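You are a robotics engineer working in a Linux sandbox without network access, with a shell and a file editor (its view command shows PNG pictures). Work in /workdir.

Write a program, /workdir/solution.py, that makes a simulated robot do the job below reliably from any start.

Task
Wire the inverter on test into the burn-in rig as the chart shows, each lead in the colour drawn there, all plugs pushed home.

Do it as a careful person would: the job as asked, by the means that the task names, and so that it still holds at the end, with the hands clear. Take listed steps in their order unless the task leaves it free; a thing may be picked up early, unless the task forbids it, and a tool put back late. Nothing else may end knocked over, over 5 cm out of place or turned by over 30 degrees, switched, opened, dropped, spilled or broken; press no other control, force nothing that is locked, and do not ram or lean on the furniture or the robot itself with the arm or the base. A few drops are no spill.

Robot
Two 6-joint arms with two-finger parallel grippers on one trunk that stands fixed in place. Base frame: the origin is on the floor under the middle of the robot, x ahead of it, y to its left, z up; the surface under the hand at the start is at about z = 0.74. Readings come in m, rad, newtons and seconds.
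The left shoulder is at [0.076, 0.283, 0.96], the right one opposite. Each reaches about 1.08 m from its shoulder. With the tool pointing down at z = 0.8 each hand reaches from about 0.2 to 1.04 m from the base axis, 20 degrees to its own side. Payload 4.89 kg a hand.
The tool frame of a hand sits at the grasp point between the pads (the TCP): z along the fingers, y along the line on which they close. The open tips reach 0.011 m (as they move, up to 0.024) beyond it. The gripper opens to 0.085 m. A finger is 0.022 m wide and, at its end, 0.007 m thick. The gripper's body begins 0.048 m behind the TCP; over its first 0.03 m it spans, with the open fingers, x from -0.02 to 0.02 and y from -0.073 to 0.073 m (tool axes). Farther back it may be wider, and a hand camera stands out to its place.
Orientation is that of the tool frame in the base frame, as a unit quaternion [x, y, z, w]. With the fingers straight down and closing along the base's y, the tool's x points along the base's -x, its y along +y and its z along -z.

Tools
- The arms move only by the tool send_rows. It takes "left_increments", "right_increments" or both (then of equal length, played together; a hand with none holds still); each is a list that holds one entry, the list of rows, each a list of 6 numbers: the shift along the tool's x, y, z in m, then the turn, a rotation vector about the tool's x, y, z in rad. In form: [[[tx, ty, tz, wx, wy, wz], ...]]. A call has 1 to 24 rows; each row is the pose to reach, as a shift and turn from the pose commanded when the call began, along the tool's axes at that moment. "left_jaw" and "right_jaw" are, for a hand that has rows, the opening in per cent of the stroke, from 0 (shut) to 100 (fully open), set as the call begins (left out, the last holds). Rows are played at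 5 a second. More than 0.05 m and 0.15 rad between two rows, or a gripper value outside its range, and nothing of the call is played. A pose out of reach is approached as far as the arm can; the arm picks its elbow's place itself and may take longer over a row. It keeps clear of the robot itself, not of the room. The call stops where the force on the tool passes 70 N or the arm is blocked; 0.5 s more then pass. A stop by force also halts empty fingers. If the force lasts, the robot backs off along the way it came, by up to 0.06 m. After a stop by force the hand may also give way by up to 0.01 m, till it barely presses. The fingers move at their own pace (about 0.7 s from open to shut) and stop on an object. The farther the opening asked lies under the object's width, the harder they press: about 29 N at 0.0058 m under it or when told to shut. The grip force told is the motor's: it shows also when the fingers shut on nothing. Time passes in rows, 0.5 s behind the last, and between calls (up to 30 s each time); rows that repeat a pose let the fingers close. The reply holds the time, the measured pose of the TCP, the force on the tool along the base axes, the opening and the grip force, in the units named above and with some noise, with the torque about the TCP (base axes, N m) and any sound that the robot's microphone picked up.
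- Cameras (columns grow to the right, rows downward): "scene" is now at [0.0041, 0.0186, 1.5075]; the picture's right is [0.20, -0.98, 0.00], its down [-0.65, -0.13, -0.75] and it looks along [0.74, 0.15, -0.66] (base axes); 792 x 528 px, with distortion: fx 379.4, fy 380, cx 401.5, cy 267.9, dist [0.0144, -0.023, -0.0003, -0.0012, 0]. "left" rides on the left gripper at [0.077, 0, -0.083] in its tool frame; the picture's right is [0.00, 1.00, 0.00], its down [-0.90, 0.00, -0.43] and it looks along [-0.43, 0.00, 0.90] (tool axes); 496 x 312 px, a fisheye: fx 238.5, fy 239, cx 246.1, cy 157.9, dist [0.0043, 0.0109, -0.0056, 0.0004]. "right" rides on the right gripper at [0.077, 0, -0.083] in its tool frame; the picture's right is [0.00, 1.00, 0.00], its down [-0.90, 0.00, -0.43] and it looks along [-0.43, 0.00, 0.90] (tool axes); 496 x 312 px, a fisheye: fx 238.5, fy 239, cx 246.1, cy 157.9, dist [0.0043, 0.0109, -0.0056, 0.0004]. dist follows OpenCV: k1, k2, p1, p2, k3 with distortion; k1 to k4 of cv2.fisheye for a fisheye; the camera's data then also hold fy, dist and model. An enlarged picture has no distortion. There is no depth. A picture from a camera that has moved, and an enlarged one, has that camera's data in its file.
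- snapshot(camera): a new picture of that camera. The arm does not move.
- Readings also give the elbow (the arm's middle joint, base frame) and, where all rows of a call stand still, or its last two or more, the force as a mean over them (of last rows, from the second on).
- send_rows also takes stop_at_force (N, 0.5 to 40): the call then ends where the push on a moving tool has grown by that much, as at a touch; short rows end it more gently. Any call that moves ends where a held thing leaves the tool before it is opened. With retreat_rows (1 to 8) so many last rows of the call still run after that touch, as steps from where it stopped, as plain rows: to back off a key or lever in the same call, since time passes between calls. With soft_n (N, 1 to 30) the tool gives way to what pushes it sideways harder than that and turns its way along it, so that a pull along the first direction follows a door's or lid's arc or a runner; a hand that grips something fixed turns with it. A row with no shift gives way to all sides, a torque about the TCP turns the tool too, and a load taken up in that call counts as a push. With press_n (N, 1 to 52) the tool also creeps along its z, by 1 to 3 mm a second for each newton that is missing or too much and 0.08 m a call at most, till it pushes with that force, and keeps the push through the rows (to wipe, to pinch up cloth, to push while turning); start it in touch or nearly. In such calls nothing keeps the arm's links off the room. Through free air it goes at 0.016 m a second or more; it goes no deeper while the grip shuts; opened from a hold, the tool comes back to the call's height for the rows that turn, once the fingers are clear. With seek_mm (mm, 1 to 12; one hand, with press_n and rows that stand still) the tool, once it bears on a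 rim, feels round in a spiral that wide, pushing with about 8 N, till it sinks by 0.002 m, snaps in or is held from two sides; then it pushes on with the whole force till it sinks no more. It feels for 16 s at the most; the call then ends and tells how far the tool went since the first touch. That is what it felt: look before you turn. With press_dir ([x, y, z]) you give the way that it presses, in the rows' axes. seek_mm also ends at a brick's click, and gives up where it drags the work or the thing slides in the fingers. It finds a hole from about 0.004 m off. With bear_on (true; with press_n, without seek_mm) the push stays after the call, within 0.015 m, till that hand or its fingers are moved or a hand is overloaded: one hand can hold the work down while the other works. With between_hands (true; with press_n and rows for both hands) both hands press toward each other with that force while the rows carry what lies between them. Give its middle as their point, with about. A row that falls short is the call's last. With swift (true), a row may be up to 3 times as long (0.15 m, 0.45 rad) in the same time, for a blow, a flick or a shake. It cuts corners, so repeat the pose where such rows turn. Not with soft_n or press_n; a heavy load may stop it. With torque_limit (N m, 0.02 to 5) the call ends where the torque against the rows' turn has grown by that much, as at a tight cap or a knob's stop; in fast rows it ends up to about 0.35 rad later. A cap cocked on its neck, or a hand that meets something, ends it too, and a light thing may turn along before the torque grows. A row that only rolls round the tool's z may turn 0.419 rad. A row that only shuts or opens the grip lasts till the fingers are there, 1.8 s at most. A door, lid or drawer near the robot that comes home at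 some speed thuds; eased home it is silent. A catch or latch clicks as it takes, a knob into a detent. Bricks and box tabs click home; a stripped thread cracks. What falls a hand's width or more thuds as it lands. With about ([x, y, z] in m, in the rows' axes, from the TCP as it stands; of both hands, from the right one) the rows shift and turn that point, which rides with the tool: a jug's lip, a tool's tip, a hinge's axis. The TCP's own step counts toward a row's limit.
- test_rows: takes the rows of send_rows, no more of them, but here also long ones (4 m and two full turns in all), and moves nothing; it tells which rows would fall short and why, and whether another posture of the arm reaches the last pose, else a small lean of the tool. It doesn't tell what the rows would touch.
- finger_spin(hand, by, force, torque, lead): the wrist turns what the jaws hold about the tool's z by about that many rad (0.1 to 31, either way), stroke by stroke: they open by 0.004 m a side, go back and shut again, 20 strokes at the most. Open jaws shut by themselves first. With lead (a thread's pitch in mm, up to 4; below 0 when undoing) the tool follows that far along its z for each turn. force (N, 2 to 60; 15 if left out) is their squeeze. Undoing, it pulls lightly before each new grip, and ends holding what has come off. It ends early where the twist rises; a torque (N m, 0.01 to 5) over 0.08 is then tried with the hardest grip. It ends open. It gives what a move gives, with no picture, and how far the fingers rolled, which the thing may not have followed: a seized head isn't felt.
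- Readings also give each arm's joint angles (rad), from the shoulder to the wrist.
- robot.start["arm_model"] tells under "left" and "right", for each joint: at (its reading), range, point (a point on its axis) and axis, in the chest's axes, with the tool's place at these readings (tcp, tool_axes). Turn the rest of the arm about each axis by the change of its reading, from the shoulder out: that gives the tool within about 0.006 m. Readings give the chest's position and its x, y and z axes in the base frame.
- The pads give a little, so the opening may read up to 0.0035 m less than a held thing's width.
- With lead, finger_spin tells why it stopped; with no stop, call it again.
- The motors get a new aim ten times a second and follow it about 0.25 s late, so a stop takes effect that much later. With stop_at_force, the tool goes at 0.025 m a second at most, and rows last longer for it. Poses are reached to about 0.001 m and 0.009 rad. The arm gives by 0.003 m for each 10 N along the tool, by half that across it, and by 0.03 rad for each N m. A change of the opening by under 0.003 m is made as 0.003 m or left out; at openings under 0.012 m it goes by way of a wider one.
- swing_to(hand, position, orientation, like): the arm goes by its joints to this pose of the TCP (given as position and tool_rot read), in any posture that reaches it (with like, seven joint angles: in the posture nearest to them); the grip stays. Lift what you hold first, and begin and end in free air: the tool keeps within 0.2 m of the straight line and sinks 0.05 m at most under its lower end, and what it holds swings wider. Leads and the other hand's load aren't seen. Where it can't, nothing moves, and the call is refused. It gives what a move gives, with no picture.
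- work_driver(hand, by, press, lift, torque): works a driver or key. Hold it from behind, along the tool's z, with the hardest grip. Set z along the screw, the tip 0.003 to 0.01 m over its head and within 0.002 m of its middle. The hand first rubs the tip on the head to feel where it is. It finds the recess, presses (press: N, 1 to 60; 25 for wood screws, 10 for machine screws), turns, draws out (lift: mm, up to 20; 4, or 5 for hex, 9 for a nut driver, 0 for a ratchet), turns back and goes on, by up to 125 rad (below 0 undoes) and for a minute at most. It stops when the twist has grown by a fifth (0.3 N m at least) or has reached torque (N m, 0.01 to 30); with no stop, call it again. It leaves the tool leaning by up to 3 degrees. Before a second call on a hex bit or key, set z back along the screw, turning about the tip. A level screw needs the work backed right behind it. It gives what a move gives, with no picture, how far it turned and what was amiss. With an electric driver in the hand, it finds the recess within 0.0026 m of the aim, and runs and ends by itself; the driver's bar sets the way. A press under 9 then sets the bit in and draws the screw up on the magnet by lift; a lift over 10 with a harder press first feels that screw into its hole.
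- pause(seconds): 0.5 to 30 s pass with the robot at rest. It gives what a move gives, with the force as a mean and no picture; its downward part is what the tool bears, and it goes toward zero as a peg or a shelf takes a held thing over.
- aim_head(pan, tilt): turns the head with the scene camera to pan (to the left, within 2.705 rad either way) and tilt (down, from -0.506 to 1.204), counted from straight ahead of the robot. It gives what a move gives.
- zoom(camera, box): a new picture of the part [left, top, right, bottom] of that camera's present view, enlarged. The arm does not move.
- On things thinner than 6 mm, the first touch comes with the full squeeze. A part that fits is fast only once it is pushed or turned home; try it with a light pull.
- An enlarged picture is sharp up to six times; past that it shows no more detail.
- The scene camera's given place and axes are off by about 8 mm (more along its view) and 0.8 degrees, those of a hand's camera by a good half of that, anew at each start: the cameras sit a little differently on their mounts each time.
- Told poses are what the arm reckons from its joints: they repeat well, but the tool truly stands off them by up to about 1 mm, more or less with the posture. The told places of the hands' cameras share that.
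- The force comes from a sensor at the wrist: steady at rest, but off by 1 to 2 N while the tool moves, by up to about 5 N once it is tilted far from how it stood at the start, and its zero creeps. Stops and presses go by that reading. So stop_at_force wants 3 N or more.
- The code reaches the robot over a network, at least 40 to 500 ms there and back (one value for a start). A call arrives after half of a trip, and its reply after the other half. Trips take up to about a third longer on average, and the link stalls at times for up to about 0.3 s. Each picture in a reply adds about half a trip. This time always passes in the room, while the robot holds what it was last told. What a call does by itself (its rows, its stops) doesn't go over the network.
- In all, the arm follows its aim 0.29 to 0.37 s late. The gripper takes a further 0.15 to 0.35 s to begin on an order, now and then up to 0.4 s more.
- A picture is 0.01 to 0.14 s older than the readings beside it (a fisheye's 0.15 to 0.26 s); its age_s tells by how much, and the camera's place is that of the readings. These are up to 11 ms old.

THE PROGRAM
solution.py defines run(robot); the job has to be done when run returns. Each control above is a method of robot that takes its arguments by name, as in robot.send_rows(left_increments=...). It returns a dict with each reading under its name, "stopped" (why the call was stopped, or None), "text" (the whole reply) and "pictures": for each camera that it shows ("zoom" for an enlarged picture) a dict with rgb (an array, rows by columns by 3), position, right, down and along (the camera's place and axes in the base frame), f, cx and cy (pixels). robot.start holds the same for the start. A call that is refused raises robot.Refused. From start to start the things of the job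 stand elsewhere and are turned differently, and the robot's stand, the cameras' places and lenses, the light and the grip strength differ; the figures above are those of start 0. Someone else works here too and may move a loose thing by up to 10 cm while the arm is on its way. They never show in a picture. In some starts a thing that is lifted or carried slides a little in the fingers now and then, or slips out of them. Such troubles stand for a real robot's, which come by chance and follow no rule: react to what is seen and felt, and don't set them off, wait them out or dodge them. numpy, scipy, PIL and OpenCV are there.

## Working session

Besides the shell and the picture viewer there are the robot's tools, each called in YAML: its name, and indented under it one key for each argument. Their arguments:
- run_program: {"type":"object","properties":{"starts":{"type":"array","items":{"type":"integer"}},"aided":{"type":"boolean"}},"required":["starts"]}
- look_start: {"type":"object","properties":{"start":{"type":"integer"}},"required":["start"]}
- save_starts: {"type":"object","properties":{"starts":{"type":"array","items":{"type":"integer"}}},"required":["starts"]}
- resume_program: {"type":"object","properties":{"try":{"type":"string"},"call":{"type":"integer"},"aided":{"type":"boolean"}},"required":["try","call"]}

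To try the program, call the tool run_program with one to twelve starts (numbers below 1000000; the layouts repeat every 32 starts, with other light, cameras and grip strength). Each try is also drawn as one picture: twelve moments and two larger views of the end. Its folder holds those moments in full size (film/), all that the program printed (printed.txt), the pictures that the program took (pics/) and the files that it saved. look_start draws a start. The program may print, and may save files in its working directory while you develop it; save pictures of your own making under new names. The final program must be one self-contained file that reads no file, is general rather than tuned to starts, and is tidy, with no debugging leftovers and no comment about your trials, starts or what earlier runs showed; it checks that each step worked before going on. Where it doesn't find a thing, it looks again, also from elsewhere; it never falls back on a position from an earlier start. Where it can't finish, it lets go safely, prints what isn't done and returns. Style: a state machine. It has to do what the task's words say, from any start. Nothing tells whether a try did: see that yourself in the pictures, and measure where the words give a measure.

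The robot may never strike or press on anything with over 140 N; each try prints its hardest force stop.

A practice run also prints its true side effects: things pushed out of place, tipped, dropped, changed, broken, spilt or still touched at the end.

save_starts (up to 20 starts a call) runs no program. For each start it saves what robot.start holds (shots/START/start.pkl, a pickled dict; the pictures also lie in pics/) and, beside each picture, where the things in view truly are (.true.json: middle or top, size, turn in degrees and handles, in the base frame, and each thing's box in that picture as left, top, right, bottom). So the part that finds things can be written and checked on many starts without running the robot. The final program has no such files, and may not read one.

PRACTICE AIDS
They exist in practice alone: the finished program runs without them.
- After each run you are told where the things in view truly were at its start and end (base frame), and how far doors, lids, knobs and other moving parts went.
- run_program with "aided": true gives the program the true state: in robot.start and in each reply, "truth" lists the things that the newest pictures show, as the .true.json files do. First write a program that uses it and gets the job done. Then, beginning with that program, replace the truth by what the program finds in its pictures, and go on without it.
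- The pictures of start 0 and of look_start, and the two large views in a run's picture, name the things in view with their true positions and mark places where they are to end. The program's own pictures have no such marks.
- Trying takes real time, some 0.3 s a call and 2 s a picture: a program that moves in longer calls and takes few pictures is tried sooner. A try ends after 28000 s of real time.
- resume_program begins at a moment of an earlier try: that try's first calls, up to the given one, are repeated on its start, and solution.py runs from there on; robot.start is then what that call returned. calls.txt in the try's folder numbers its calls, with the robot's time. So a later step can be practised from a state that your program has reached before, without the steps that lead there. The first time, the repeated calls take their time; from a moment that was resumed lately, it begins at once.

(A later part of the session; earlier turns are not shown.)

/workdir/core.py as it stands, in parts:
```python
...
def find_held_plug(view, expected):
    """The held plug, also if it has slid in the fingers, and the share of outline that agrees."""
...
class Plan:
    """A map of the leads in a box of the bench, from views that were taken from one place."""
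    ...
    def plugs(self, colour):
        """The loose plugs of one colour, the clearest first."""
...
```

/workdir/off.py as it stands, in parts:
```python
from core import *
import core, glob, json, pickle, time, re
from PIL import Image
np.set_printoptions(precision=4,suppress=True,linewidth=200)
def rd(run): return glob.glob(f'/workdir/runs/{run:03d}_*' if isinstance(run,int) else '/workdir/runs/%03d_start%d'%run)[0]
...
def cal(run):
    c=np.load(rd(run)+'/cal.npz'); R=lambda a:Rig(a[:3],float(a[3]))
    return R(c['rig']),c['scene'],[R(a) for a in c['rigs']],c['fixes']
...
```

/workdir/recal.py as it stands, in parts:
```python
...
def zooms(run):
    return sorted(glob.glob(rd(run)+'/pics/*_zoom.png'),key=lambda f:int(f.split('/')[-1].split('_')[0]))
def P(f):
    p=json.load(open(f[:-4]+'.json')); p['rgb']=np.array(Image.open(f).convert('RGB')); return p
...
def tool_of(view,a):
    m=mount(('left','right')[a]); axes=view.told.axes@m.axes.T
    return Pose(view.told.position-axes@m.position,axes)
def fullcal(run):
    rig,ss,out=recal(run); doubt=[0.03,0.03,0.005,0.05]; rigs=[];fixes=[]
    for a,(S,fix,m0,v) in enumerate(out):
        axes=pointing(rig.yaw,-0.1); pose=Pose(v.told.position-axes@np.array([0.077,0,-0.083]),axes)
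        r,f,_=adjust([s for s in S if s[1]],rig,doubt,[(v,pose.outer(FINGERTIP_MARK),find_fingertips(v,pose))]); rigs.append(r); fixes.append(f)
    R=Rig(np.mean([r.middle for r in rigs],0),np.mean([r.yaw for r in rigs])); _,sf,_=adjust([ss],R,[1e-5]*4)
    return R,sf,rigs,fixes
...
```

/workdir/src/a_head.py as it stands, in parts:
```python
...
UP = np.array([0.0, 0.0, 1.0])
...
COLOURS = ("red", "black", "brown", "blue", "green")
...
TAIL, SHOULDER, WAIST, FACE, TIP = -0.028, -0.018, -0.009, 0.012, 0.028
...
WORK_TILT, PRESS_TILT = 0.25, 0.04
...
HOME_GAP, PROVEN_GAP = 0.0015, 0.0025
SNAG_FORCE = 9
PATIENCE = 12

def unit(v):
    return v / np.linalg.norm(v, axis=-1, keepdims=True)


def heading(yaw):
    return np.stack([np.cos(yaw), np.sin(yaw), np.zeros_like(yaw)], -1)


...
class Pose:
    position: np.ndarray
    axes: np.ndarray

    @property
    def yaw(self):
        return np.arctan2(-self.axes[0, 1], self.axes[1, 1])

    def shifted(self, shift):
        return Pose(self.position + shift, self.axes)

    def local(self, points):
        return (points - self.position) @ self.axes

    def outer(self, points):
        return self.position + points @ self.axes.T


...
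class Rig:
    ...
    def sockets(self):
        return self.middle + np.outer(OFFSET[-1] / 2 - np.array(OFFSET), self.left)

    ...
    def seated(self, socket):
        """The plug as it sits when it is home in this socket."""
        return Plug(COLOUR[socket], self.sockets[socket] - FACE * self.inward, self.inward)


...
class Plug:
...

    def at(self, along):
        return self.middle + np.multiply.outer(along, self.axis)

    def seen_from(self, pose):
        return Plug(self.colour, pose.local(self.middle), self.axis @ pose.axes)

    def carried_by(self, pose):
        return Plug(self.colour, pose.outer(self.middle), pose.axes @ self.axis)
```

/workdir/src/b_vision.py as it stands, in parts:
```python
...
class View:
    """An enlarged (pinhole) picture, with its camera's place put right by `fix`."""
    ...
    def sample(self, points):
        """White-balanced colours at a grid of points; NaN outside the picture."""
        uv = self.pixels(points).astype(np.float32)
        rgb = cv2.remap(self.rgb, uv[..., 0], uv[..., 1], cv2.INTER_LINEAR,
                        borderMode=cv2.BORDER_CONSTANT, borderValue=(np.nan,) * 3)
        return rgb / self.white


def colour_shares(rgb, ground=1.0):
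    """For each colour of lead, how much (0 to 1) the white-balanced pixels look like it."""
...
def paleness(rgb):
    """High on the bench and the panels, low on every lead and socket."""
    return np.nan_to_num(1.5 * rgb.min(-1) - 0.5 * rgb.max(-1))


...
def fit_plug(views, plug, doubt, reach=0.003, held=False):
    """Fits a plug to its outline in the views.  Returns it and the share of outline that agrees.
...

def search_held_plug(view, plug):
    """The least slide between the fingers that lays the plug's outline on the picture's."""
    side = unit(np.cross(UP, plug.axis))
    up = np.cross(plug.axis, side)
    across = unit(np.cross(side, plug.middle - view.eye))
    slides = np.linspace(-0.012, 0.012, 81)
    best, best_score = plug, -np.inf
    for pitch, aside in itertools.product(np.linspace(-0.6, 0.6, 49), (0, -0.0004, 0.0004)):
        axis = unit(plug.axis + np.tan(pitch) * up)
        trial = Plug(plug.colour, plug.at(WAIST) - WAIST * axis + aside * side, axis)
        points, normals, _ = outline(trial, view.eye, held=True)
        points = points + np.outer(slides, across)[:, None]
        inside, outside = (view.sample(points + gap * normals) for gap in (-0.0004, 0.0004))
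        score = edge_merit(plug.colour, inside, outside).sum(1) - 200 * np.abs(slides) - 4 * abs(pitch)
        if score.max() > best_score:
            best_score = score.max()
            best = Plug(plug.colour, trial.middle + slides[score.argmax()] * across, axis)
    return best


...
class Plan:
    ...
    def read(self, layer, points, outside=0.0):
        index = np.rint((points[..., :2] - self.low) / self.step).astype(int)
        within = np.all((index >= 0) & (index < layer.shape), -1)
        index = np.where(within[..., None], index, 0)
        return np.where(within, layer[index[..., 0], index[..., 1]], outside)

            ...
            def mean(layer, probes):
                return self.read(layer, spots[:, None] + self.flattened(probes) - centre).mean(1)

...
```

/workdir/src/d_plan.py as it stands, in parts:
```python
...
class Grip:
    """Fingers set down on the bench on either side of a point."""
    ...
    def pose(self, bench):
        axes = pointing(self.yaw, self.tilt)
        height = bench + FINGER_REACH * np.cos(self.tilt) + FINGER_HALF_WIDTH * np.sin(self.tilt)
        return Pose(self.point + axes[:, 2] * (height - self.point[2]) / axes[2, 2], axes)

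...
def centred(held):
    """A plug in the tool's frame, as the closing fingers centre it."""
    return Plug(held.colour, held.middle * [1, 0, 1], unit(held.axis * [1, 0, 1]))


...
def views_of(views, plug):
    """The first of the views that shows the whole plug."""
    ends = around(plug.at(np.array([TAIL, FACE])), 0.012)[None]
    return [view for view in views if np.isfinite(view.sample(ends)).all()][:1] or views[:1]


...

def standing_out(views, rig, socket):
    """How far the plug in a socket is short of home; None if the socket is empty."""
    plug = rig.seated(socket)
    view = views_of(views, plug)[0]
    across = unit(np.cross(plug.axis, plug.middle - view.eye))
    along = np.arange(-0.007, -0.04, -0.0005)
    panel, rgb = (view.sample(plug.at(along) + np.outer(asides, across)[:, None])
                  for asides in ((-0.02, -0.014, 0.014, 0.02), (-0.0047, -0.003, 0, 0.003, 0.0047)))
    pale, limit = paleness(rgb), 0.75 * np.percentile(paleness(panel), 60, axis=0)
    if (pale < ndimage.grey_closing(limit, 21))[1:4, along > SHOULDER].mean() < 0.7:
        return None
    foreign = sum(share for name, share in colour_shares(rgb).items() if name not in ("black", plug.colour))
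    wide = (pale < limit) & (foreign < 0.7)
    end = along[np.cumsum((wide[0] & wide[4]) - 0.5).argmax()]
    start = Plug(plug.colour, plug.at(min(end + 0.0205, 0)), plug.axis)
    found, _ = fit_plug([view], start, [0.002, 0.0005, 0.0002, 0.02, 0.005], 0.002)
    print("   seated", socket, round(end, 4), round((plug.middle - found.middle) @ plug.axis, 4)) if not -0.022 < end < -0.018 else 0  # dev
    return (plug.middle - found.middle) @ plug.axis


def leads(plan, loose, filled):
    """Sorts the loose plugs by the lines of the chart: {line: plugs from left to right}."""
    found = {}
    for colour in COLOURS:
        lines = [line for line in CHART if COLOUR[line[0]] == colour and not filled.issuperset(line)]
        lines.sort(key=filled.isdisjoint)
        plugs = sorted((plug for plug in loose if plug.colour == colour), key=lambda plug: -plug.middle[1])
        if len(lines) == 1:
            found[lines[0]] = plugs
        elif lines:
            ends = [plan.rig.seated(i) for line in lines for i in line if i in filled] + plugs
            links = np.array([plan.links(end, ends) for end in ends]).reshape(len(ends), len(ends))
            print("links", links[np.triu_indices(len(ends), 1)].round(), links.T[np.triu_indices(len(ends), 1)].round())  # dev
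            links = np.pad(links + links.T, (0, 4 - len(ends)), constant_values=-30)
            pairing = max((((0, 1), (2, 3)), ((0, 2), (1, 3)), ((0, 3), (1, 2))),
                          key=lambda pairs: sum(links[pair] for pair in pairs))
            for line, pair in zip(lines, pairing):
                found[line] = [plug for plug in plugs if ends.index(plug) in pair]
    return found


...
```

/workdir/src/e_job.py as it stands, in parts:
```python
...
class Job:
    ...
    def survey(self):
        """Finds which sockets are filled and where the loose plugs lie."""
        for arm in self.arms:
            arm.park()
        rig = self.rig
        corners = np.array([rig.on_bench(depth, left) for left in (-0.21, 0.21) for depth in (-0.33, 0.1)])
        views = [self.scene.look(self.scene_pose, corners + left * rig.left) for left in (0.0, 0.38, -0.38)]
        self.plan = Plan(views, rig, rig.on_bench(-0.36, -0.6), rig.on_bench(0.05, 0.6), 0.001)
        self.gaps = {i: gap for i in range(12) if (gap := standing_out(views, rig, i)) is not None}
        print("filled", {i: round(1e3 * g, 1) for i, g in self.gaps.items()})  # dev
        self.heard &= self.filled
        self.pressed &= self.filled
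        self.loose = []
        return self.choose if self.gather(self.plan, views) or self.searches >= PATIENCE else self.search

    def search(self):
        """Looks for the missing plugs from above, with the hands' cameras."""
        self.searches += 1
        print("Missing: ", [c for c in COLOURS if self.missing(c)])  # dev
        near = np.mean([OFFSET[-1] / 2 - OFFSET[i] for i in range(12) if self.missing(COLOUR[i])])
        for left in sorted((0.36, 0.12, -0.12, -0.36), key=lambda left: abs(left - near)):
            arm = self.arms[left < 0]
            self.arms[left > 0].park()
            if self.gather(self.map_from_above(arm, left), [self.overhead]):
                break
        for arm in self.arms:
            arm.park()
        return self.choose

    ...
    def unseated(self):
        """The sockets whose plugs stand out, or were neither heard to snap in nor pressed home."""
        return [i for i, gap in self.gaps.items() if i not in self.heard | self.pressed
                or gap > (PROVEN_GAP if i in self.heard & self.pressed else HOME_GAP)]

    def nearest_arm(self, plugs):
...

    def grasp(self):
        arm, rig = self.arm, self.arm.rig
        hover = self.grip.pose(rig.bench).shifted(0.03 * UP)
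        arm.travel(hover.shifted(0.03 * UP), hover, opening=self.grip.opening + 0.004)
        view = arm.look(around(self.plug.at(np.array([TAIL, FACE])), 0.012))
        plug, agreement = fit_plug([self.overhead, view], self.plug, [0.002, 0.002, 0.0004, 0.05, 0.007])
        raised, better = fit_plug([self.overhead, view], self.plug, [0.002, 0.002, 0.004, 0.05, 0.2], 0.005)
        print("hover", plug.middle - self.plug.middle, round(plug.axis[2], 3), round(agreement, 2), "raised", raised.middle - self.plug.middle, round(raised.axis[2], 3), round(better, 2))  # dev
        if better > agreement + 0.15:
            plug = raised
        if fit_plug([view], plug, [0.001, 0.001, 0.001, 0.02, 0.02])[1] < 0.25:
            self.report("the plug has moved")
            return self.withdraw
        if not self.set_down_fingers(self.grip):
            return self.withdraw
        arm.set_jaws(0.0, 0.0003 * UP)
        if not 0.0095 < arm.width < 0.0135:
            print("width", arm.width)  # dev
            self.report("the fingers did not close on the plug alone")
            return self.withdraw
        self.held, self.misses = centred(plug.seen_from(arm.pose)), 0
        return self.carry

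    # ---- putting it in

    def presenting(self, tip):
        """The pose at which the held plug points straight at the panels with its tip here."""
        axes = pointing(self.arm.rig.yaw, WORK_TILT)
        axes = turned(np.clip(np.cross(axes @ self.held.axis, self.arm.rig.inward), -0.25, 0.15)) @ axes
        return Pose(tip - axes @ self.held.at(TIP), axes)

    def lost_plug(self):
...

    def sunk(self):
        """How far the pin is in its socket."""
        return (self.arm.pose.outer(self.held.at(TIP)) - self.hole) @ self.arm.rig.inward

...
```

View /workdir/v/a.png

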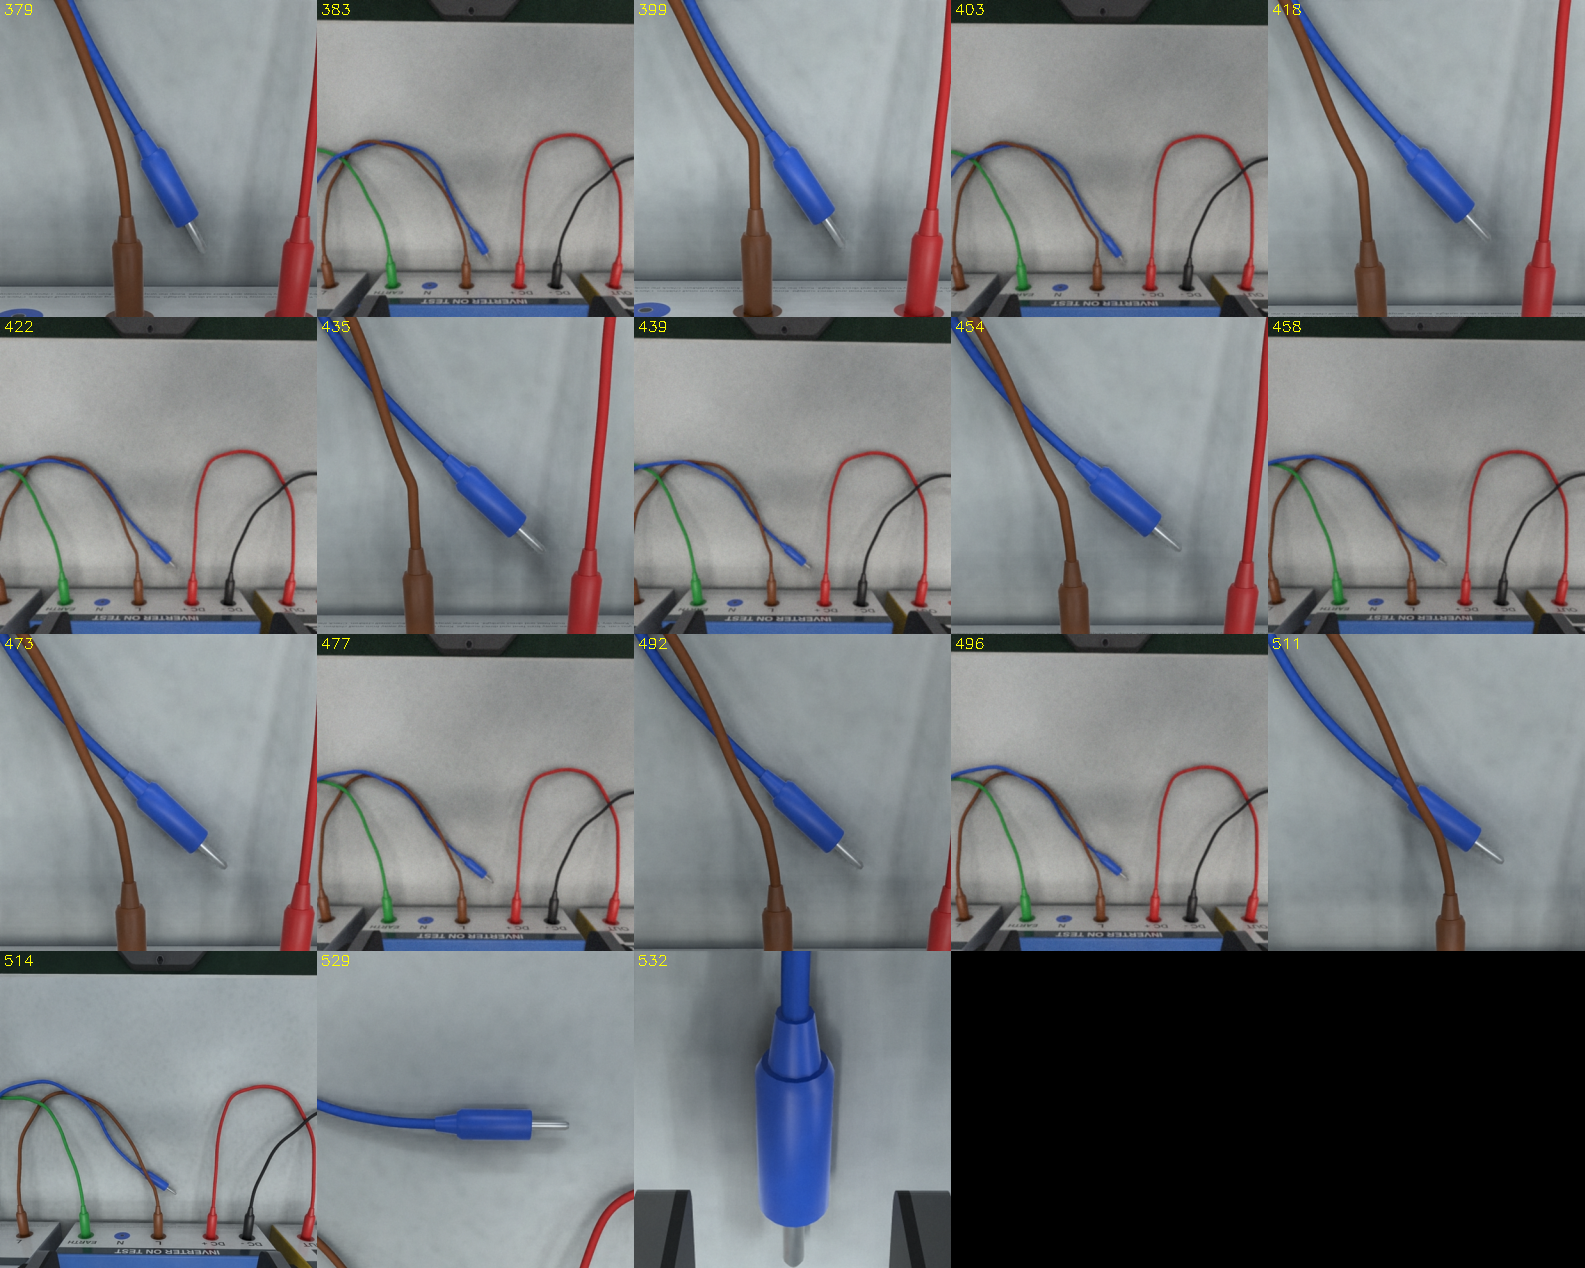

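```bash
cd /workdir && cp -r src src_v30 && python - <<'EOF'
import re
def sub(f,a,b,n=1):
    s=open('src/'+f).read(); assert s.count(a)==n,(f,a,s.count(a)); open('src/'+f,'w').write(s.replace(a,b))
# pitched plugs
sub('b_vision.py','''def search_held_plug(view, plug):''','''def find_lying_plug(views, plug):
    """The plug as two views show it: flat on the bench, or pitched if a cable props it up."""
    best, best_score = fit_plug(views, plug, [0.002, 0.002, 0.0004, 0.05, 0.007])
    for pitch in (0.15, 0.0, -0.15, -0.3, -0.45, -0.6):
        start = Plug(plug.colour, plug.middle + 0.013 * abs(pitch) * UP, unit(plug.axis + np.tan(pitch) * UP))
        trial, agreement = fit_plug(views, start, [0.002, 0.002, 0.004, 0.05, 0.15], 0.004)
        score = agreement - (0.05 if trial.pitch < -0.12 else 0.15)
        if score > best_score:
            best, best_score = trial, score
    return best


def search_held_plug(view, plug):''')
sub('a_head.py','''    def at(self, along):''','''    @property
    def pitch(self):
        return np.arcsin(self.axis[2])

    def at(self, along):''')
s=open('src/d_plan.py').read()
a=s.index('def standing_out'); b=s.index('def leads(')
open('old_standing.py','w').write('from core import *\nprint=lambda *a:None\n'+s[a:b].replace('def standing_out','def old_standing'))
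s=s[:a]+'''def standing_out(views, rig, socket):
    """How far the plug in a socket is short of home; None if the socket is empty."""
    home = rig.seated(socket)
    view = views_of(views, home)[0]
    along = np.arange(-0.007, -0.04, -0.0005)

    def strips(plug, *asides):
        across = unit(np.cross(plug.axis, plug.middle - view.eye))
        return view.sample(plug.at(along) + np.outer(asides, across)[:, None])

    limit = 0.75 * np.percentile(paleness(strips(home, -0.02, -0.014, 0.014, 0.02)), 60, axis=0)
    covered = paleness(strips(home, -0.003, 0, 0.003)) < ndimage.grey_closing(limit, 21)
    if covered[:, along > SHOULDER].mean() < 0.7:
        return None
    fits = []
    for skew in (0, -0.05, 0.05, -0.1, 0.1):
        axis = heading(rig.yaw + skew)
        plug = Plug(home.colour, rig.sockets[socket] - FACE * axis, axis)
        rgb = strips(plug, -0.0047, 0.0047)
        shares = colour_shares(rgb)
        foreign = sum(shares[colour] for colour in COLOURS if colour not in ("black", plug.colour))
        wide = np.all((paleness(rgb) < limit) & (foreign < 0.7), axis=0)
        plug.middle = plug.at(min(along[np.cumsum(wide - 0.5).argmax()] + 0.0205, 0))
        found, agreement = fit_plug([view], plug, [0.002, 0.0005, 0.0002, 0.02, 0.005], 0.002)
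        fits.append((agreement - 0.05 * (skew != 0), (home.middle - found.middle) @ home.axis))
    return max(fits)[1]


'''+s[b:]
open('src/d_plan.py','w').write(s)
EOF
python build.py && nproc && cat > ev_all.py <<'EOF'
import sys,os
from recal import *
from old_standing import old_standing
from multiprocessing import Pool
core.print=lambda *a:None
cv2.setNumThreads(1)
def getcal(run):
    if not os.path.exists(rd(run)+'/cal.npz'):
        R,sf,rigs,fixes=fullcal(run)
        np.savez(rd(run)+'/cal.npz',rig=[*R.middle,R.yaw],scene=sf,rigs=[[*r.middle,r.yaw] for r in rigs],fixes=fixes)
    return cal(run)
def num(f): return int(f.split('/')[-1].split('_')[0])
def seats(run):
    try: R,sf,rigs,fixes=getcal(run)
    except Exception as e: return []
    fs=zooms(run); sc=[f for f in fs[1:] if json.load(open(f[:-4]+'.json'))['position'][2]>1.4]; out=[]
    for k in range(0,len(sc)-2,3):
        views=[View(P(f),sf) for f in sc[k:k+3]]
        for i in range(12):
            o=old_standing(views,R,i); n=standing_out(views,R,i)
            if o is not None or n is not None: out.append((run,num(sc[k]),i,o,n,k+3>=len(sc)))
    return out
def allruns(ids): return [(int(d.split('/')[-1][:3]),int(d.split('start')[-1])) for d in sorted(glob.glob('/workdir/runs/0*')) if int(d.split('/')[-1][:3]) in ids]
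if __name__=='__main__':
    with Pool(os.cpu_count()) as p: res=sum(p.map(seats,allruns((16,17,21,24,28,30)),1),[])
    pickle.dump(res,open('seats.pkl','wb'))
    o=np.array([r[3] for r in res],float)*1e3; n=np.array([r[4] for r in res],float)*1e3
    print(len(res),np.nanpercentile(o,[1,50,95,99]),np.nanpercentile(n,[1,50,95,99]),(o>1.5).sum(),(n>1.5).sum(),(o>2.5).sum(),(n>2.5).sum())
    for r,a,b in zip(res,o,n):
        if (a>1.5)!=(b>1.5) or (b>2.5 and r[5]): print(r[0],r[1],r[2],round(a,1),round(b,1),'LAST' if r[5] else '')
EOF
time OMP_NUM_THREADS=1 OPENBLAS_NUM_THREADS=1 python ev_all.py
```

```text
2
6737 [-0.1858  0.4565  1.0382  1.4467] [-0.1936  0.4529  1.0382  1.4742] 60 64 26 33
(16, 6) 466 7 1.6 1.3 LAST
(21, 31) 735 10 3.6 3.6 LAST
(24, 35) 515 7 1.6 1.5 
(30, 88) 483 8 -1.6 8.4 
(30, 88) 514 8 -1.0 8.3 
(30, 88) 532 8 -1.7 8.3 
(30, 88) 561 8 -1.4 8.3 
(30, 88) 612 8 -1.4 8.3 
(30, 88) 643 8 0.4 8.3 LAST
real	5m39.076s
user	11m3.123s
sys	0m3.137s
```

```bash
cd /workdir && python - <<'EOF'
import re
def sub(f,a,b,n=1):
    s=open('src/'+f).read(); assert s.count(a)==n,(f,a,s.count(a)); open('src/'+f,'w').write(s.replace(a,b))
sub('a_head.py','PATIENCE = 12','PATIENCE = 16')
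sub('d_plan.py','FINGER_HALF_WIDTH * np.sin(self.tilt)','FINGER_HALF_WIDTH * abs(np.sin(self.tilt))')
sub('e_job.py','''        self.heard &= self.filled
        self.pressed &= self.filled
''','')
sub('e_job.py','''        """The sockets whose plugs stand out, or were neither heard to snap in nor pressed home."""
        return [i for i, gap in self.gaps.items() if i not in self.heard | self.pressed
                or gap > (PROVEN_GAP if i in self.heard & self.pressed else HOME_GAP)]
''','''        """The sockets whose plugs stand out or were not heard to snap in."""
        return [i for i, gap in self.gaps.items()
                if i not in self.heard or gap > (PROVEN_GAP if i in self.pressed else HOME_GAP)]
''')
sub('e_job.py','''        arm = self.arm
        line = Pose(arm.pose.position, self.presenting(self.hole).axes)
''','''        arm = self.arm
        self.heard.discard(self.socket)
        self.pressed.discard(self.socket)
        line = Pose(arm.pose.position, self.presenting(self.hole).axes)
''')
s=open('src/e_job.py').read(); print(s[s.index('    def grasp'):s.index('    # ---- putting it in')]); print(s[s.index('    def aim'):s.index('    def sunk')])
EOF
cat > ev_lying.py <<'EOF'
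from ev_all import *
def hovers(run):
    try: R,sf,rigs,fixes=getcal(run)
    except Exception as e: return []
    fs=zooms(run)[11:]; Z=[json.load(open(f[:-4]+'.json'))['position'][2] for f in fs]; out=[]
    for k in range(len(fs)-2):
        if abs(Z[k]-1.006)<0.012 and Z[k+1]<0.92:
            po,ph=P(fs[k]),P(fs[k+1]); best=None
            for a in (0,1):
                rig=rigs[a]; ov,hv=View(po,fixes[a]),View(ph,fixes[a])
                spot=ov.told.position-0.26*UP+0.04*rig.inward
                plan=Plan([ov],rig,spot-0.055,spot+0.055,0.0005)
                ps=[p for c in COLOURS for p in plan.plugs(c)]
                if not ps: continue
                p0=min(ps,key=lambda p:np.linalg.norm((p.at(WAIST)-spot)[:2]))
                off=np.linalg.norm((p0.at(WAIST)-spot)[:2])
                p0,a0=fit_plug([ov],p0,[0.002,0.002,0.0002,0.1,0.005])
                p1,a1=fit_plug([ov,hv],p0,[0.002,0.002,0.0004,0.05,0.007])
                hp=Grip(p0.at(WAIST),p0.yaw,WORK_TILT,0).pose(rig.bench).shifted(0.03*UP)
                d=tool_of(hv,a).position-hp.position; miss=abs(d@heading(p0.yaw+np.pi/2))+off
                if best is None or miss<best[0]: best=(miss,a,ov,hv,p0,p1,a1)
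            if best is None: continue
            miss,a,ov,hv,p0,p1,a1=best; t=time.time(); p=find_lying_plug([ov,hv],p0); t=time.time()-t
            ag=None
            if Z[k+2]<0.92:
                av=View(P(fs[k+2]),fixes[a]); pose=tool_of(hv,a).shifted(-0.0295*UP)
                ag=find_held_plug(av,centred(p1.seen_from(pose)).carried_by(tool_of(av,a))); tilt=np.arcsin(tool_of(av,a).axes[0,2]); ag=(round(ag[0].pitch-(tilt-WORK_TILT),2),round(ag[1],2))
            out.append((run,num(fs[k+1]),a,round(miss,4),round(a1,2),round(p.pitch,3),(1e3*(p.middle-p1.middle)).round(1),ag,t))
    return out
if __name__=='__main__':
    with Pool(2) as p: res=sum(p.map(hovers,allruns((16,17,21,24,28,30)),1),[])
    pickle.dump(res,open('lying.pkl','wb')); print(len(res),np.mean([r[-1] for r in res]))
    for r in res:
        if abs(r[5])>0.06 or abs(r[6][2])>1.5 or (r[7] and abs(r[7][0])>0.1): print(re.sub(r'np.float64','',str(r[:-1])).replace('array',''))
EOF
python build.py; time OMP_NUM_THREADS=1 OPENBLAS_NUM_THREADS=1 python ev_lying.py
```

```text
    def grasp(self):
        arm, rig = self.arm, self.arm.rig
        hover = self.grip.pose(rig.bench).shifted(0.03 * UP)
        arm.travel(hover.shifted(0.03 * UP), hover, opening=self.grip.opening + 0.004)
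        view = arm.look(around(self.plug.at(np.array([TAIL, FACE])), 0.012))
        plug, agreement = fit_plug([self.overhead, view], self.plug, [0.002, 0.002, 0.0004, 0.05, 0.007])
        raised, better = fit_plug([self.overhead, view], self.plug, [0.002, 0.002, 0.004, 0.05, 0.2], 0.005)
        print("hover", plug.middle - self.plug.middle, round(plug.axis[2], 3), round(agreement, 2), "raised", raised.middle - self.plug.middle, round(raised.axis[2], 3), round(better, 2))  # dev
        if better > agreement + 0.15:
            plug = raised
        if fit_plug([view], plug, [0.001, 0.001, 0.001, 0.02, 0.02])[1] < 0.25:
            self.report("the plug has moved")
            return self.withdraw
        if not self.set_down_fingers(self.grip):
            return self.withdraw
        arm.set_jaws(0.0, 0.0003 * UP)
        if not 0.0095 < arm.width < 0.0135:
            print("width", arm.width)  # dev
            self.report("the fingers did not close on the plug alone")
            return self.withdraw
        self.held, self.misses = centred(plug.seen_from(arm.pose)), 0
        return self.carry


    def aim(self):
        """Finds the plug and the hole in one picture."""
        arm, rig = self.arm, self.arm.rig
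        socket = rig.sockets[self.socket]
        view = arm.look(around([arm.pose.outer(self.held.at(TAIL - 0.006)), socket], 0.012))
        expected = self.held.carried_by(arm.pose)
        plug, agreement = find_held_plug(view, expected)
        self.held = plug.seen_from(arm.pose)
        if agreement < 0.5 or abs(self.presenting(socket).axes[2] @ self.held.axis) > 0.06:
            self.report("the plug has turned in the fingers")
            return self.put_back
        hole = find_hole(view, rig, socket)
        print("hole", None if hole is None else (hole - socket).round(4)) if hole is None or np.linalg.norm(hole - socket) > 0.001 else 0  # dev
        self.hole = socket if hole is None else hole
        self.clearance = 0.003 + min(2 * np.linalg.norm(plug.at(TIP) - expected.at(TIP)), 0.007)
        return self.enter
Still running in the background as job /tmp/bash_jobs.1000/43c866314b1a (pid 8562).
```

```bash
cd /workdir; J=/tmp/bash_jobs.1000/43c866314b1a; for i in $(seq 1 110); do [ -f $J/rc ] && break; sleep 5; done; cat $J/rc; sed -n '/return self.enter/,$p' $J/stdout; cat $J/stderr | tail
```

```text
0
        return self.enter


837 0.29321008343850413
((16, 4), 403, 1, (0.0027), (0.55), (-0.124), ([-0.4, -0.3,  1.5]), ((-0.02), (0.88)))
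((16, 5), 141, 0, (0.0031), (0.59), (-0.202), ([-0.3,  0.2,  2.6]), ((-0.01), (0.91)))
((16, 7), 124, 0, (0.0027), (0.59), (-0.182), ([-0.4,  0.2,  2.4]), ((-0.0), (0.88)))
((16, 7), 183, 0, (0.0012), (0.52), (0.0), ([0., 0., 0.]), ((-0.36), (0.26)))
((16, 7), 210, 0, (0.0012), (0.6), (-0.001), ([0., 0., 0.]), ((-0.17), (0.21)))
((16, 7), 352, 0, (0.0008), (0.59), (-0.001), ([0., 0., 0.]), ((0.15), (0.38)))
((16, 7), 377, 0, (0.001), (0.57), (-0.0), ([0., 0., 0.]), ((-0.26), (0.38)))
((17, 10), 60, 0, (0.0026), (0.67), (-0.128), ([-0.3, -0.2,  1.7]), ((-0.0), (0.94)))
((17, 10), 187, 0, (0.0004), (0.59), (-0.197), ([-0.8, -0.2,  2.6]), ((0.01), (0.91)))
((17, 10), 219, 0, (0.0022), (0.53), (-0.205), ([-0. , -0.3,  2.8]), ((-0.0), (0.91)))
((17, 10), 345, 1, (0.0005), (0.54), (-0.163), ([-0.1,  0.2,  2.5]), ((-0.01), (0.88)))
((17, 11), 214, 1, (0.0033), (0.44), (0.002), ([0., 0., 0.]), ((-0.39), (0.32)))
((17, 11), 236, 1, (0.0045), (0.41), (0.0), ([0., 0., 0.]), ((-0.49), (0.21)))
((17, 13), 124, 1, (0.0024), (0.61), (-0.146), ([-0.4, -0.2,  2. ]), ((-0.01), (0.94)))
((17, 13), 272, 1, (0.0042), (0.59), (-0.189), ([-0.2, -0.4,  2.5]), ((-0.0), (0.94)))
((17, 14), 123, 1, (0.0016), (0.59), (-0.179), ([-0.2,  0.2,  2.2]), ((0.0), (0.94)))
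((17, 14), 353, 1, (0.0013), (0.6), (-0.19), ([-0.7,  0.1,  2.2]), ((-0.03), (0.82)))
((17, 14), 400, 1, (0.0011), (0.46), (-0.204), ([-0.5, -0. ,  2.9]), ((0.0), (0.94)))
((17, 15), 59, 1, (0.0035), (0.59), (-0.151), ([-0.6, -0.3,  2.1]), ((-0.02), (0.91)))
((17, 15), 238, 1, (0.0043), (0.68), (-0.208), ([-0.8, -0.2,  2.8]), ((-0.03), (0.97)))
((17, 15), 266, 0, (0.0142), (0.41), (-0.0), ([0., 0., 0.]), ((-0.6), (0.24)))
((17, 15), 329, 1, (0.0043), (0.69), (-0.205), ([-0.4, -0.2,  2.9]), ((-0.04), (0.82)))
((17, 16), 90, 0, (0.0041), (0.64), (-0.167), ([-0.6,  0.3,  2.3]), ((0.0), (0.91)))
((17, 16), 121, 0, (0.0019), (0.84), (0.001), ([0., 0., 0.]), ((0.13), (0.94)))
((17, 16), 231, 1, (0.0023), (0.61), (-0.173), ([ 0. , -0.3,  2.1]), ((-0.01), (0.94)))
((17, 16), 288, 0, (0.0034), (0.66), (-0.155), ([-0.5,  0.3,  2.2]), ((-0.01), (0.91)))
((17, 18), 202, 0, (0.0026), (0.47), (0.002), ([0., 0., 0.]), ((-0.17), (0.29)))
((17, 18), 306, 0, (0.0026), (0.76), (-0.001), ([0., 0., 0.]), ((-0.15), (0.12)))
((17, 8), 304, 1, (0.0018), (0.54), (-0.189), ([-0.5,  0.1,  2.1]), ((-0.0), (0.88)))
((17, 9), 156, 1, (0.0044), (0.61), (-0.168), ([-0.7, -0.4,  2.7]), ((-0.03), (0.94)))
((17, 9), 320, 0, (0.0017), (0.5), (-0.195), ([-0.9,  0.1,  5. ]), ((-0.01), (0.79)))
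((21, 20), 153, 0, (0.0051), (0.25), (0.135), ([ 1.5, -1.2, -6.2]), ((0.01), (0.82)))
((21, 20), 201, 1, (0.0027), (0.58), (-0.211), ([-1. , -0.1,  3. ]), ((-0.01), (0.94)))
((21, 20), 290, 1, (0.0022), (0.67), (-0.161), ([-0.5, -0.1,  2.3]), ((-0.02), (0.94)))
((21, 20), 321, 1, (0.0013), (0.71), (-0.028), ([-1., -0.,  5.]), ((-0.02), (0.85)))
((21, 20), 378, 1, (0.0014), (0.63), (-0.04), ([-1.1,  0. ,  5.1]), ((-0.01), (0.91)))
((21, 21), 256, 1, (0.0017), (0.65), (-0.174), ([-0. ,  0.3,  2.1]), ((-0.0), (0.97)))
((21, 22), 90, 0, (0.0025), (0.55), (-0.182), ([ 0.1, -0.2,  2.3]), ((0.0), (0.91)))
((21, 22), 282, 1, (0.0043), (0.6), (-0.195), ([-0.1,  0.2,  2.4]), ((-0.0), (0.97)))
((21, 22), 357, 0, (0.0061), (0.67), (-0.248), ([-0.6,  0.2,  3. ]), None)
((21, 22), 374, 0, (0.0049), (0.66), (-0.256), ([-0.6,  0.2,  3.1]), ((0.36), (0.53)))
((21, 22), 397, 0, (0.006), (0.66), (-0.272), ([-0.6,  0.2,  3.4]), ((-0.23), (0.53)))
((21, 22), 420, 0, (0.0065), (0.64), (-0.288), ([-0.7,  0.2,  3.7]), ((0.28), (0.56)))
((21, 22), 475, 0, (0.0012), (0.62), (-0.195), ([-0.1, -0.4,  2.6]), ((0.0), (0.94)))
((21, 23), 91, 1, (0.0009), (0.58), (-0.158), ([-0.1, -0.5,  2.1]), ((-0.0), (1.0)))
((21, 23), 336, 0, (0.0008), (0.52), (-0.2), ([-0.7,  0. ,  3.1]), ((0.0), (0.91)))
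((21, 24), 298, 0, (0.0038), (0.62), (-0.278), ([-0.7,  0.3,  3.8]), ((-0.18), (0.56)))
((21, 24), 457, 0, (0.0016), (0.67), (-0.163), ([-0.5, -0.2,  2.3]), ((-0.01), (0.94)))
((21, 26), 214, 0, (0.0023), (0.69), (-0.135), ([-0.1, -0.2,  1.7]), ((-0.01), (0.91)))
((21, 26), 328, 1, (0.0028), (0.6), (-0.14), ([-0.3,  0.2,  1.9]), ((-0.01), (0.74)))
((21, 28), 128, 0, (0.004), (0.66), (-0.193), ([-0.4,  0.2,  2.7]), ((-0.01), (0.91)))
((21, 28), 279, 1, (0.0053), (0.68), (-0.129), ([-0. ,  0.2, -0.1]), ((0.02), (0.59)))
((21, 31), 145, 1, (0.0018), (0.61), (-0.179), ([-0.5, -0.3,  2.5]), ((0.01), (0.94)))
((21, 31), 226, 1, (0.0047), (0.67), (-0.17), ([-0.2, -0.3,  2.1]), ((-0.0), (0.94)))
((21, 31), 715, 0, (0.0052), (0.64), (-0.22), ([-0.4, -0.1,  3. ]), ((-0.0), (0.97)))
((24, 32), 214, 0, (0.003), (0.55), (-0.186), ([-0.7, -0.3,  3.9]), ((-0.0), (0.82)))
((24, 34), 161, 0, (0.0017), (0.6), (-0.219), ([ 0.3,  0. , -2.2]), ((-0.07), (0.94)))
((24, 34), 191, 0, (0.0022), (0.61), (-0.019), ([ 0.9, -0.1, -5.1]), ((-0.08), (0.94)))
((24, 34), 223, 1, (0.0022), (0.6), (0.044), ([-1.2,  0.2,  5.4]), ((0.08), (0.68)))
((24, 34), 388, 0, (0.0013), (0.59), (-0.099), ([ 0.7, -0. , -4.4]), ((-0.08), (0.94)))
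((24, 34), 419, 1, (0.0022), (0.52), (-0.137), ([ 0.2, -0.3,  2.2]), ((-0.01), (1.0)))
((24, 35), 277, 0, (0.003), (0.57), (-0.189), ([-0.1,  0.4,  2.5]), ((-0.0), (0.91)))
((24, 36), 201, 1, (0.0035), (0.66), (-0.134), ([-0.3,  0.2,  1.7]), ((-0.01), (0.94)))
((24, 36), 230, 0, (0.0052), (0.6), (-0.152), ([-0.5,  0.2,  1.7]), ((-0.03), (0.88)))
((24, 36), 253, 0, (0.0073), (0.71), (-0.156), ([-0.3,  0.1,  1.7]), ((-0.05), (0.85)))
((24, 36), 276, 0, (0.0057), (0.62), (-0.16), ([-0.6,  0.1,  1.7]), ((-0.04), (0.88)))
((24, 36), 299, 0, (0.0052), (0.6), (-0.13), ([-0.8,  0. ,  1.4]), ((-0.05), (0.82)))
((24, 36), 322, 0, (0.0069), (0.64), (-0.126), ([-0.6, -0. ,  1.3]), ((-0.06), (0.85)))
((24, 36), 344, 0, (0.0059), (0.72), (-0.139), ([-0.3,  0. ,  1.5]), ((-0.06), (0.88)))
((24, 36), 366, 0, (0.0061), (0.73), (-0.152), ([-0.4,  0. ,  1.7]), ((-0.05), (0.85)))
((24, 36), 388, 0, (0.0073), (0.76), (-0.141), ([-0.3, -0. ,  1.5]), ((-0.05), (0.88)))
((24, 36), 410, 1, (0.0028), (0.63), (-0.167), ([-0.3,  0.2,  2.2]), ((-0.0), (0.91)))
((24, 36), 807, 1, (0.0055), (0.41), (-0.422), ([-1.1, -0.3,  5.1]), ((-0.17), (0.62)))
((24, 36), 859, 0, (0.0043), (0.65), (-0.14), ([-0.2,  0.2,  1.7]), ((-0.01), (0.91)))
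((24, 36), 988, 0, (0.0055), (0.6), (-0.129), ([-0.2,  0.2,  1.4]), ((-0.06), (0.88)))
((24, 36), 1116, 0, (0.0061), (0.55), (-0.128), ([-0.2,  0.2,  1.4]), ((-0.04), (0.94)))
((24, 36), 1202, 0, (0.0051), (0.53), (-0.183), ([-0.6,  0.5,  2.4]), ((-0.06), (0.91)))
((24, 36), 1326, 0, (0.0021), (0.6), (-0.079), ([-0. ,  0.2,  0.9]), ((0.01), (0.97)))
((24, 36), 1369, 0, (0.0044), (0.62), (-0.193), ([-0.2, -0.2,  2.6]), ((0.0), (1.0)))
((24, 36), 1454, 0, (0.0054), (0.34), (-0.182), ([-0.4,  0.7,  5.6]), ((0.03), (0.94)))
((24, 39), 338, 1, (0.0034), (0.63), (-0.026), ([-1.5,  0.1,  6.1]), ((0.04), (0.59)))
((24, 44), 118, 0, (0.0029), (0.47), (-0.198), ([-1.5, -0.3,  7.5]), ((0.03), (0.85)))
((24, 44), 365, 1, (0.0023), (0.66), (-0.157), ([-0.2,  0.3,  2. ]), ((-0.0), (0.91)))
((24, 44), 433, 0, (0.0042), (0.42), (-0.18), ([-1. , -1.2,  4.3]), ((0.03), (0.91)))
((24, 47), 344, 1, (0.002), (0.65), (-0.162), ([-0.3,  0.3,  2.2]), ((-0.01), (0.91)))
((24, 63), 298, 1, (0.0036), (0.67), (-0.162), ([-0.2, -0.5,  1.7]), ((-0.01), (0.94)))
((24, 63), 436, 1, (0.0077), (0.39), (-0.413), ([-1.9, -0.3, 11.4]), ((0.0), (0.29)))
((24, 63), 464, 1, (0.0044), (0.41), (-0.256), ([-2.4, -1. , 12. ]), ((0.37), (0.38)))
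((28, 67), 205, 1, (0.0024), (0.55), (-0.157), ([-0.7,  0.1,  3.6]), ((-0.01), (0.94)))
((28, 68), 170, 0, (0.0029), (0.71), (-0.154), ([-0.2, -0.2,  1.9]), ((0.0), (0.91)))
((28, 68), 727, 1, (0.0045), (0.72), (-0.128), ([-0.2, -0.2,  1.4]), ((-0.13), (0.68)))
((28, 72), 470, 0, (0.0028), (0.58), (-0.21), ([-0.2,  0.3,  0.6]), ((-0.13), (0.44)))
((28, 72), 493, 0, (0.0034), (0.59), (-0.194), ([-0.3,  0.2,  1.4]), ((-0.12), (0.76)))
((28, 75), 243, 1, (0.0012), (0.52), (-0.146), ([-0.6, -0.1,  2.6]), ((-0.03), (0.82)))
((28, 75), 341, 0, (0.0038), (0.57), (-0.187), ([-0.3,  0.4,  2.8]), ((0.0), (0.88)))
((28, 75), 406, 0, (0.0046), (0.7), (-0.125), ([-0.3,  0.2,  1.7]), ((0.01), (0.91)))
((28, 77), 349, 0, (0.0018), (0.67), (-0.162), ([-0.4, -0.2,  2.3]), ((-0.01), (1.0)))
((28, 81), 268, 1, (0.0018), (0.63), (-0.153), ([-0.4, -0.3,  2.2]), ((-0.01), (0.97)))
((28, 81), 322, 1, (0.0023), (0.36), (0.036), ([-0.6, -0.1,  3.8]), ((-0.14), (0.24)))
((28, 95), 189, 1, (0.0026), (0.59), (-0.219), ([-0.2,  0.5,  3.3]), ((-0.0), (0.97)))
((28, 95), 274, 1, (0.0079), (0.6), (-0.16), ([-0.1, -0.2,  1.9]), ((-0.02), (0.94)))
((28, 95), 403, 0, (0.0055), (0.58), (-0.148), ([-0.6, -0. ,  3.3]), None)
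((28, 95), 423, 0, (0.0057), (0.53), (-0.128), ([-0.5, -0.1,  2.7]), ((0.01), (0.91)))
((28, 95), 471, 0, (0.0037), (0.47), (-0.257), ([-0.7, -0.1,  4.2]), ((-0.01), (0.88)))
((30, 82), 342, 0, (0.0019), (0.59), (-0.191), ([-0.4, -0.4,  2.7]), ((0.0), (0.94)))
((30, 83), 431, 0, (0.0041), (0.59), (-0.161), ([-0.5, -0.3,  2.4]), ((-0.01), (0.88)))
((30, 83), 463, 1, (0.0054), (0.45), (-0.227), ([ 0.3,  0.1, -1.4]), ((-0.17), (0.26)))
((30, 85), 99, 1, (0.0037), (0.66), (-0.147), ([-0.4, -0.2,  1.9]), ((0.0), (0.88)))
((30, 85), 429, 1, (0.0034), (0.62), (-0.162), ([-0.4, -0.2,  2.3]), ((-0.0), (0.85)))
((30, 88), 321, 1, (0.0055), (0.62), (-0.271), ([-0.4,  0.3,  1.2]), ((-0.26), (0.47)))
((30, 88), 345, 1, (0.0051), (0.53), (-0.396), ([-0.9,  0.4,  5. ]), ((-0.01), (0.56)))
((30, 88), 369, 1, (0.0094), (0.45), (-0.398), ([-0.8, -0.1,  5.9]), ((0.0), (0.38)))
((30, 88), 393, 1, (0.0102), (0.42), (-0.377), ([-0.1, -0.4,  1.9]), ((0.03), (0.56)))
((30, 88), 418, 1, (0.0143), (0.41), (-0.463), ([-0.8, -0. ,  7.1]), ((0.34), (0.44)))
((30, 88), 443, 1, (0.0126), (0.41), (-0.474), ([-0.8, -0.4,  8.1]), ((-0.0), (0.35)))
((30, 89), 166, 0, (0.0033), (0.59), (-0.184), ([ 0.1, -0.3,  2.4]), ((-0.01), (0.91)))
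((30, 89), 200, 1, (0.0042), (0.56), (-0.164), ([-0.3,  0.1,  1.9]), ((0.01), (0.79)))
((30, 89), 423, 0, (0.0025), (0.53), (-0.218), ([-0.2,  0.4,  3.1]), ((-0.02), (0.76)))
((30, 90), 101, 1, (0.0037), (0.54), (-0.186), ([-0.8, -0.4,  2.6]), ((-0.03), (0.94)))
((30, 90), 358, 1, (0.0025), (0.58), (-0.125), ([-0.2, -0.2,  1.9]), ((-0.06), (0.88)))
((30, 90), 422, 1, (0.0016), (0.49), (-0.197), ([-0.2, -0.3,  2.4]), ((0.06), (1.0)))
((30, 92), 162, 1, (0.0037), (0.61), (-0.129), ([-0.2,  0.4,  1.4]), ((-0.05), (0.85)))
((30, 93), 381, 0, (0.0008), (0.63), (-0.169), ([-0.2, -0.3,  2.4]), ((-0.0), (0.91)))

real	9m52.815s
user	19m22.918s
sys	0m1.307s
```

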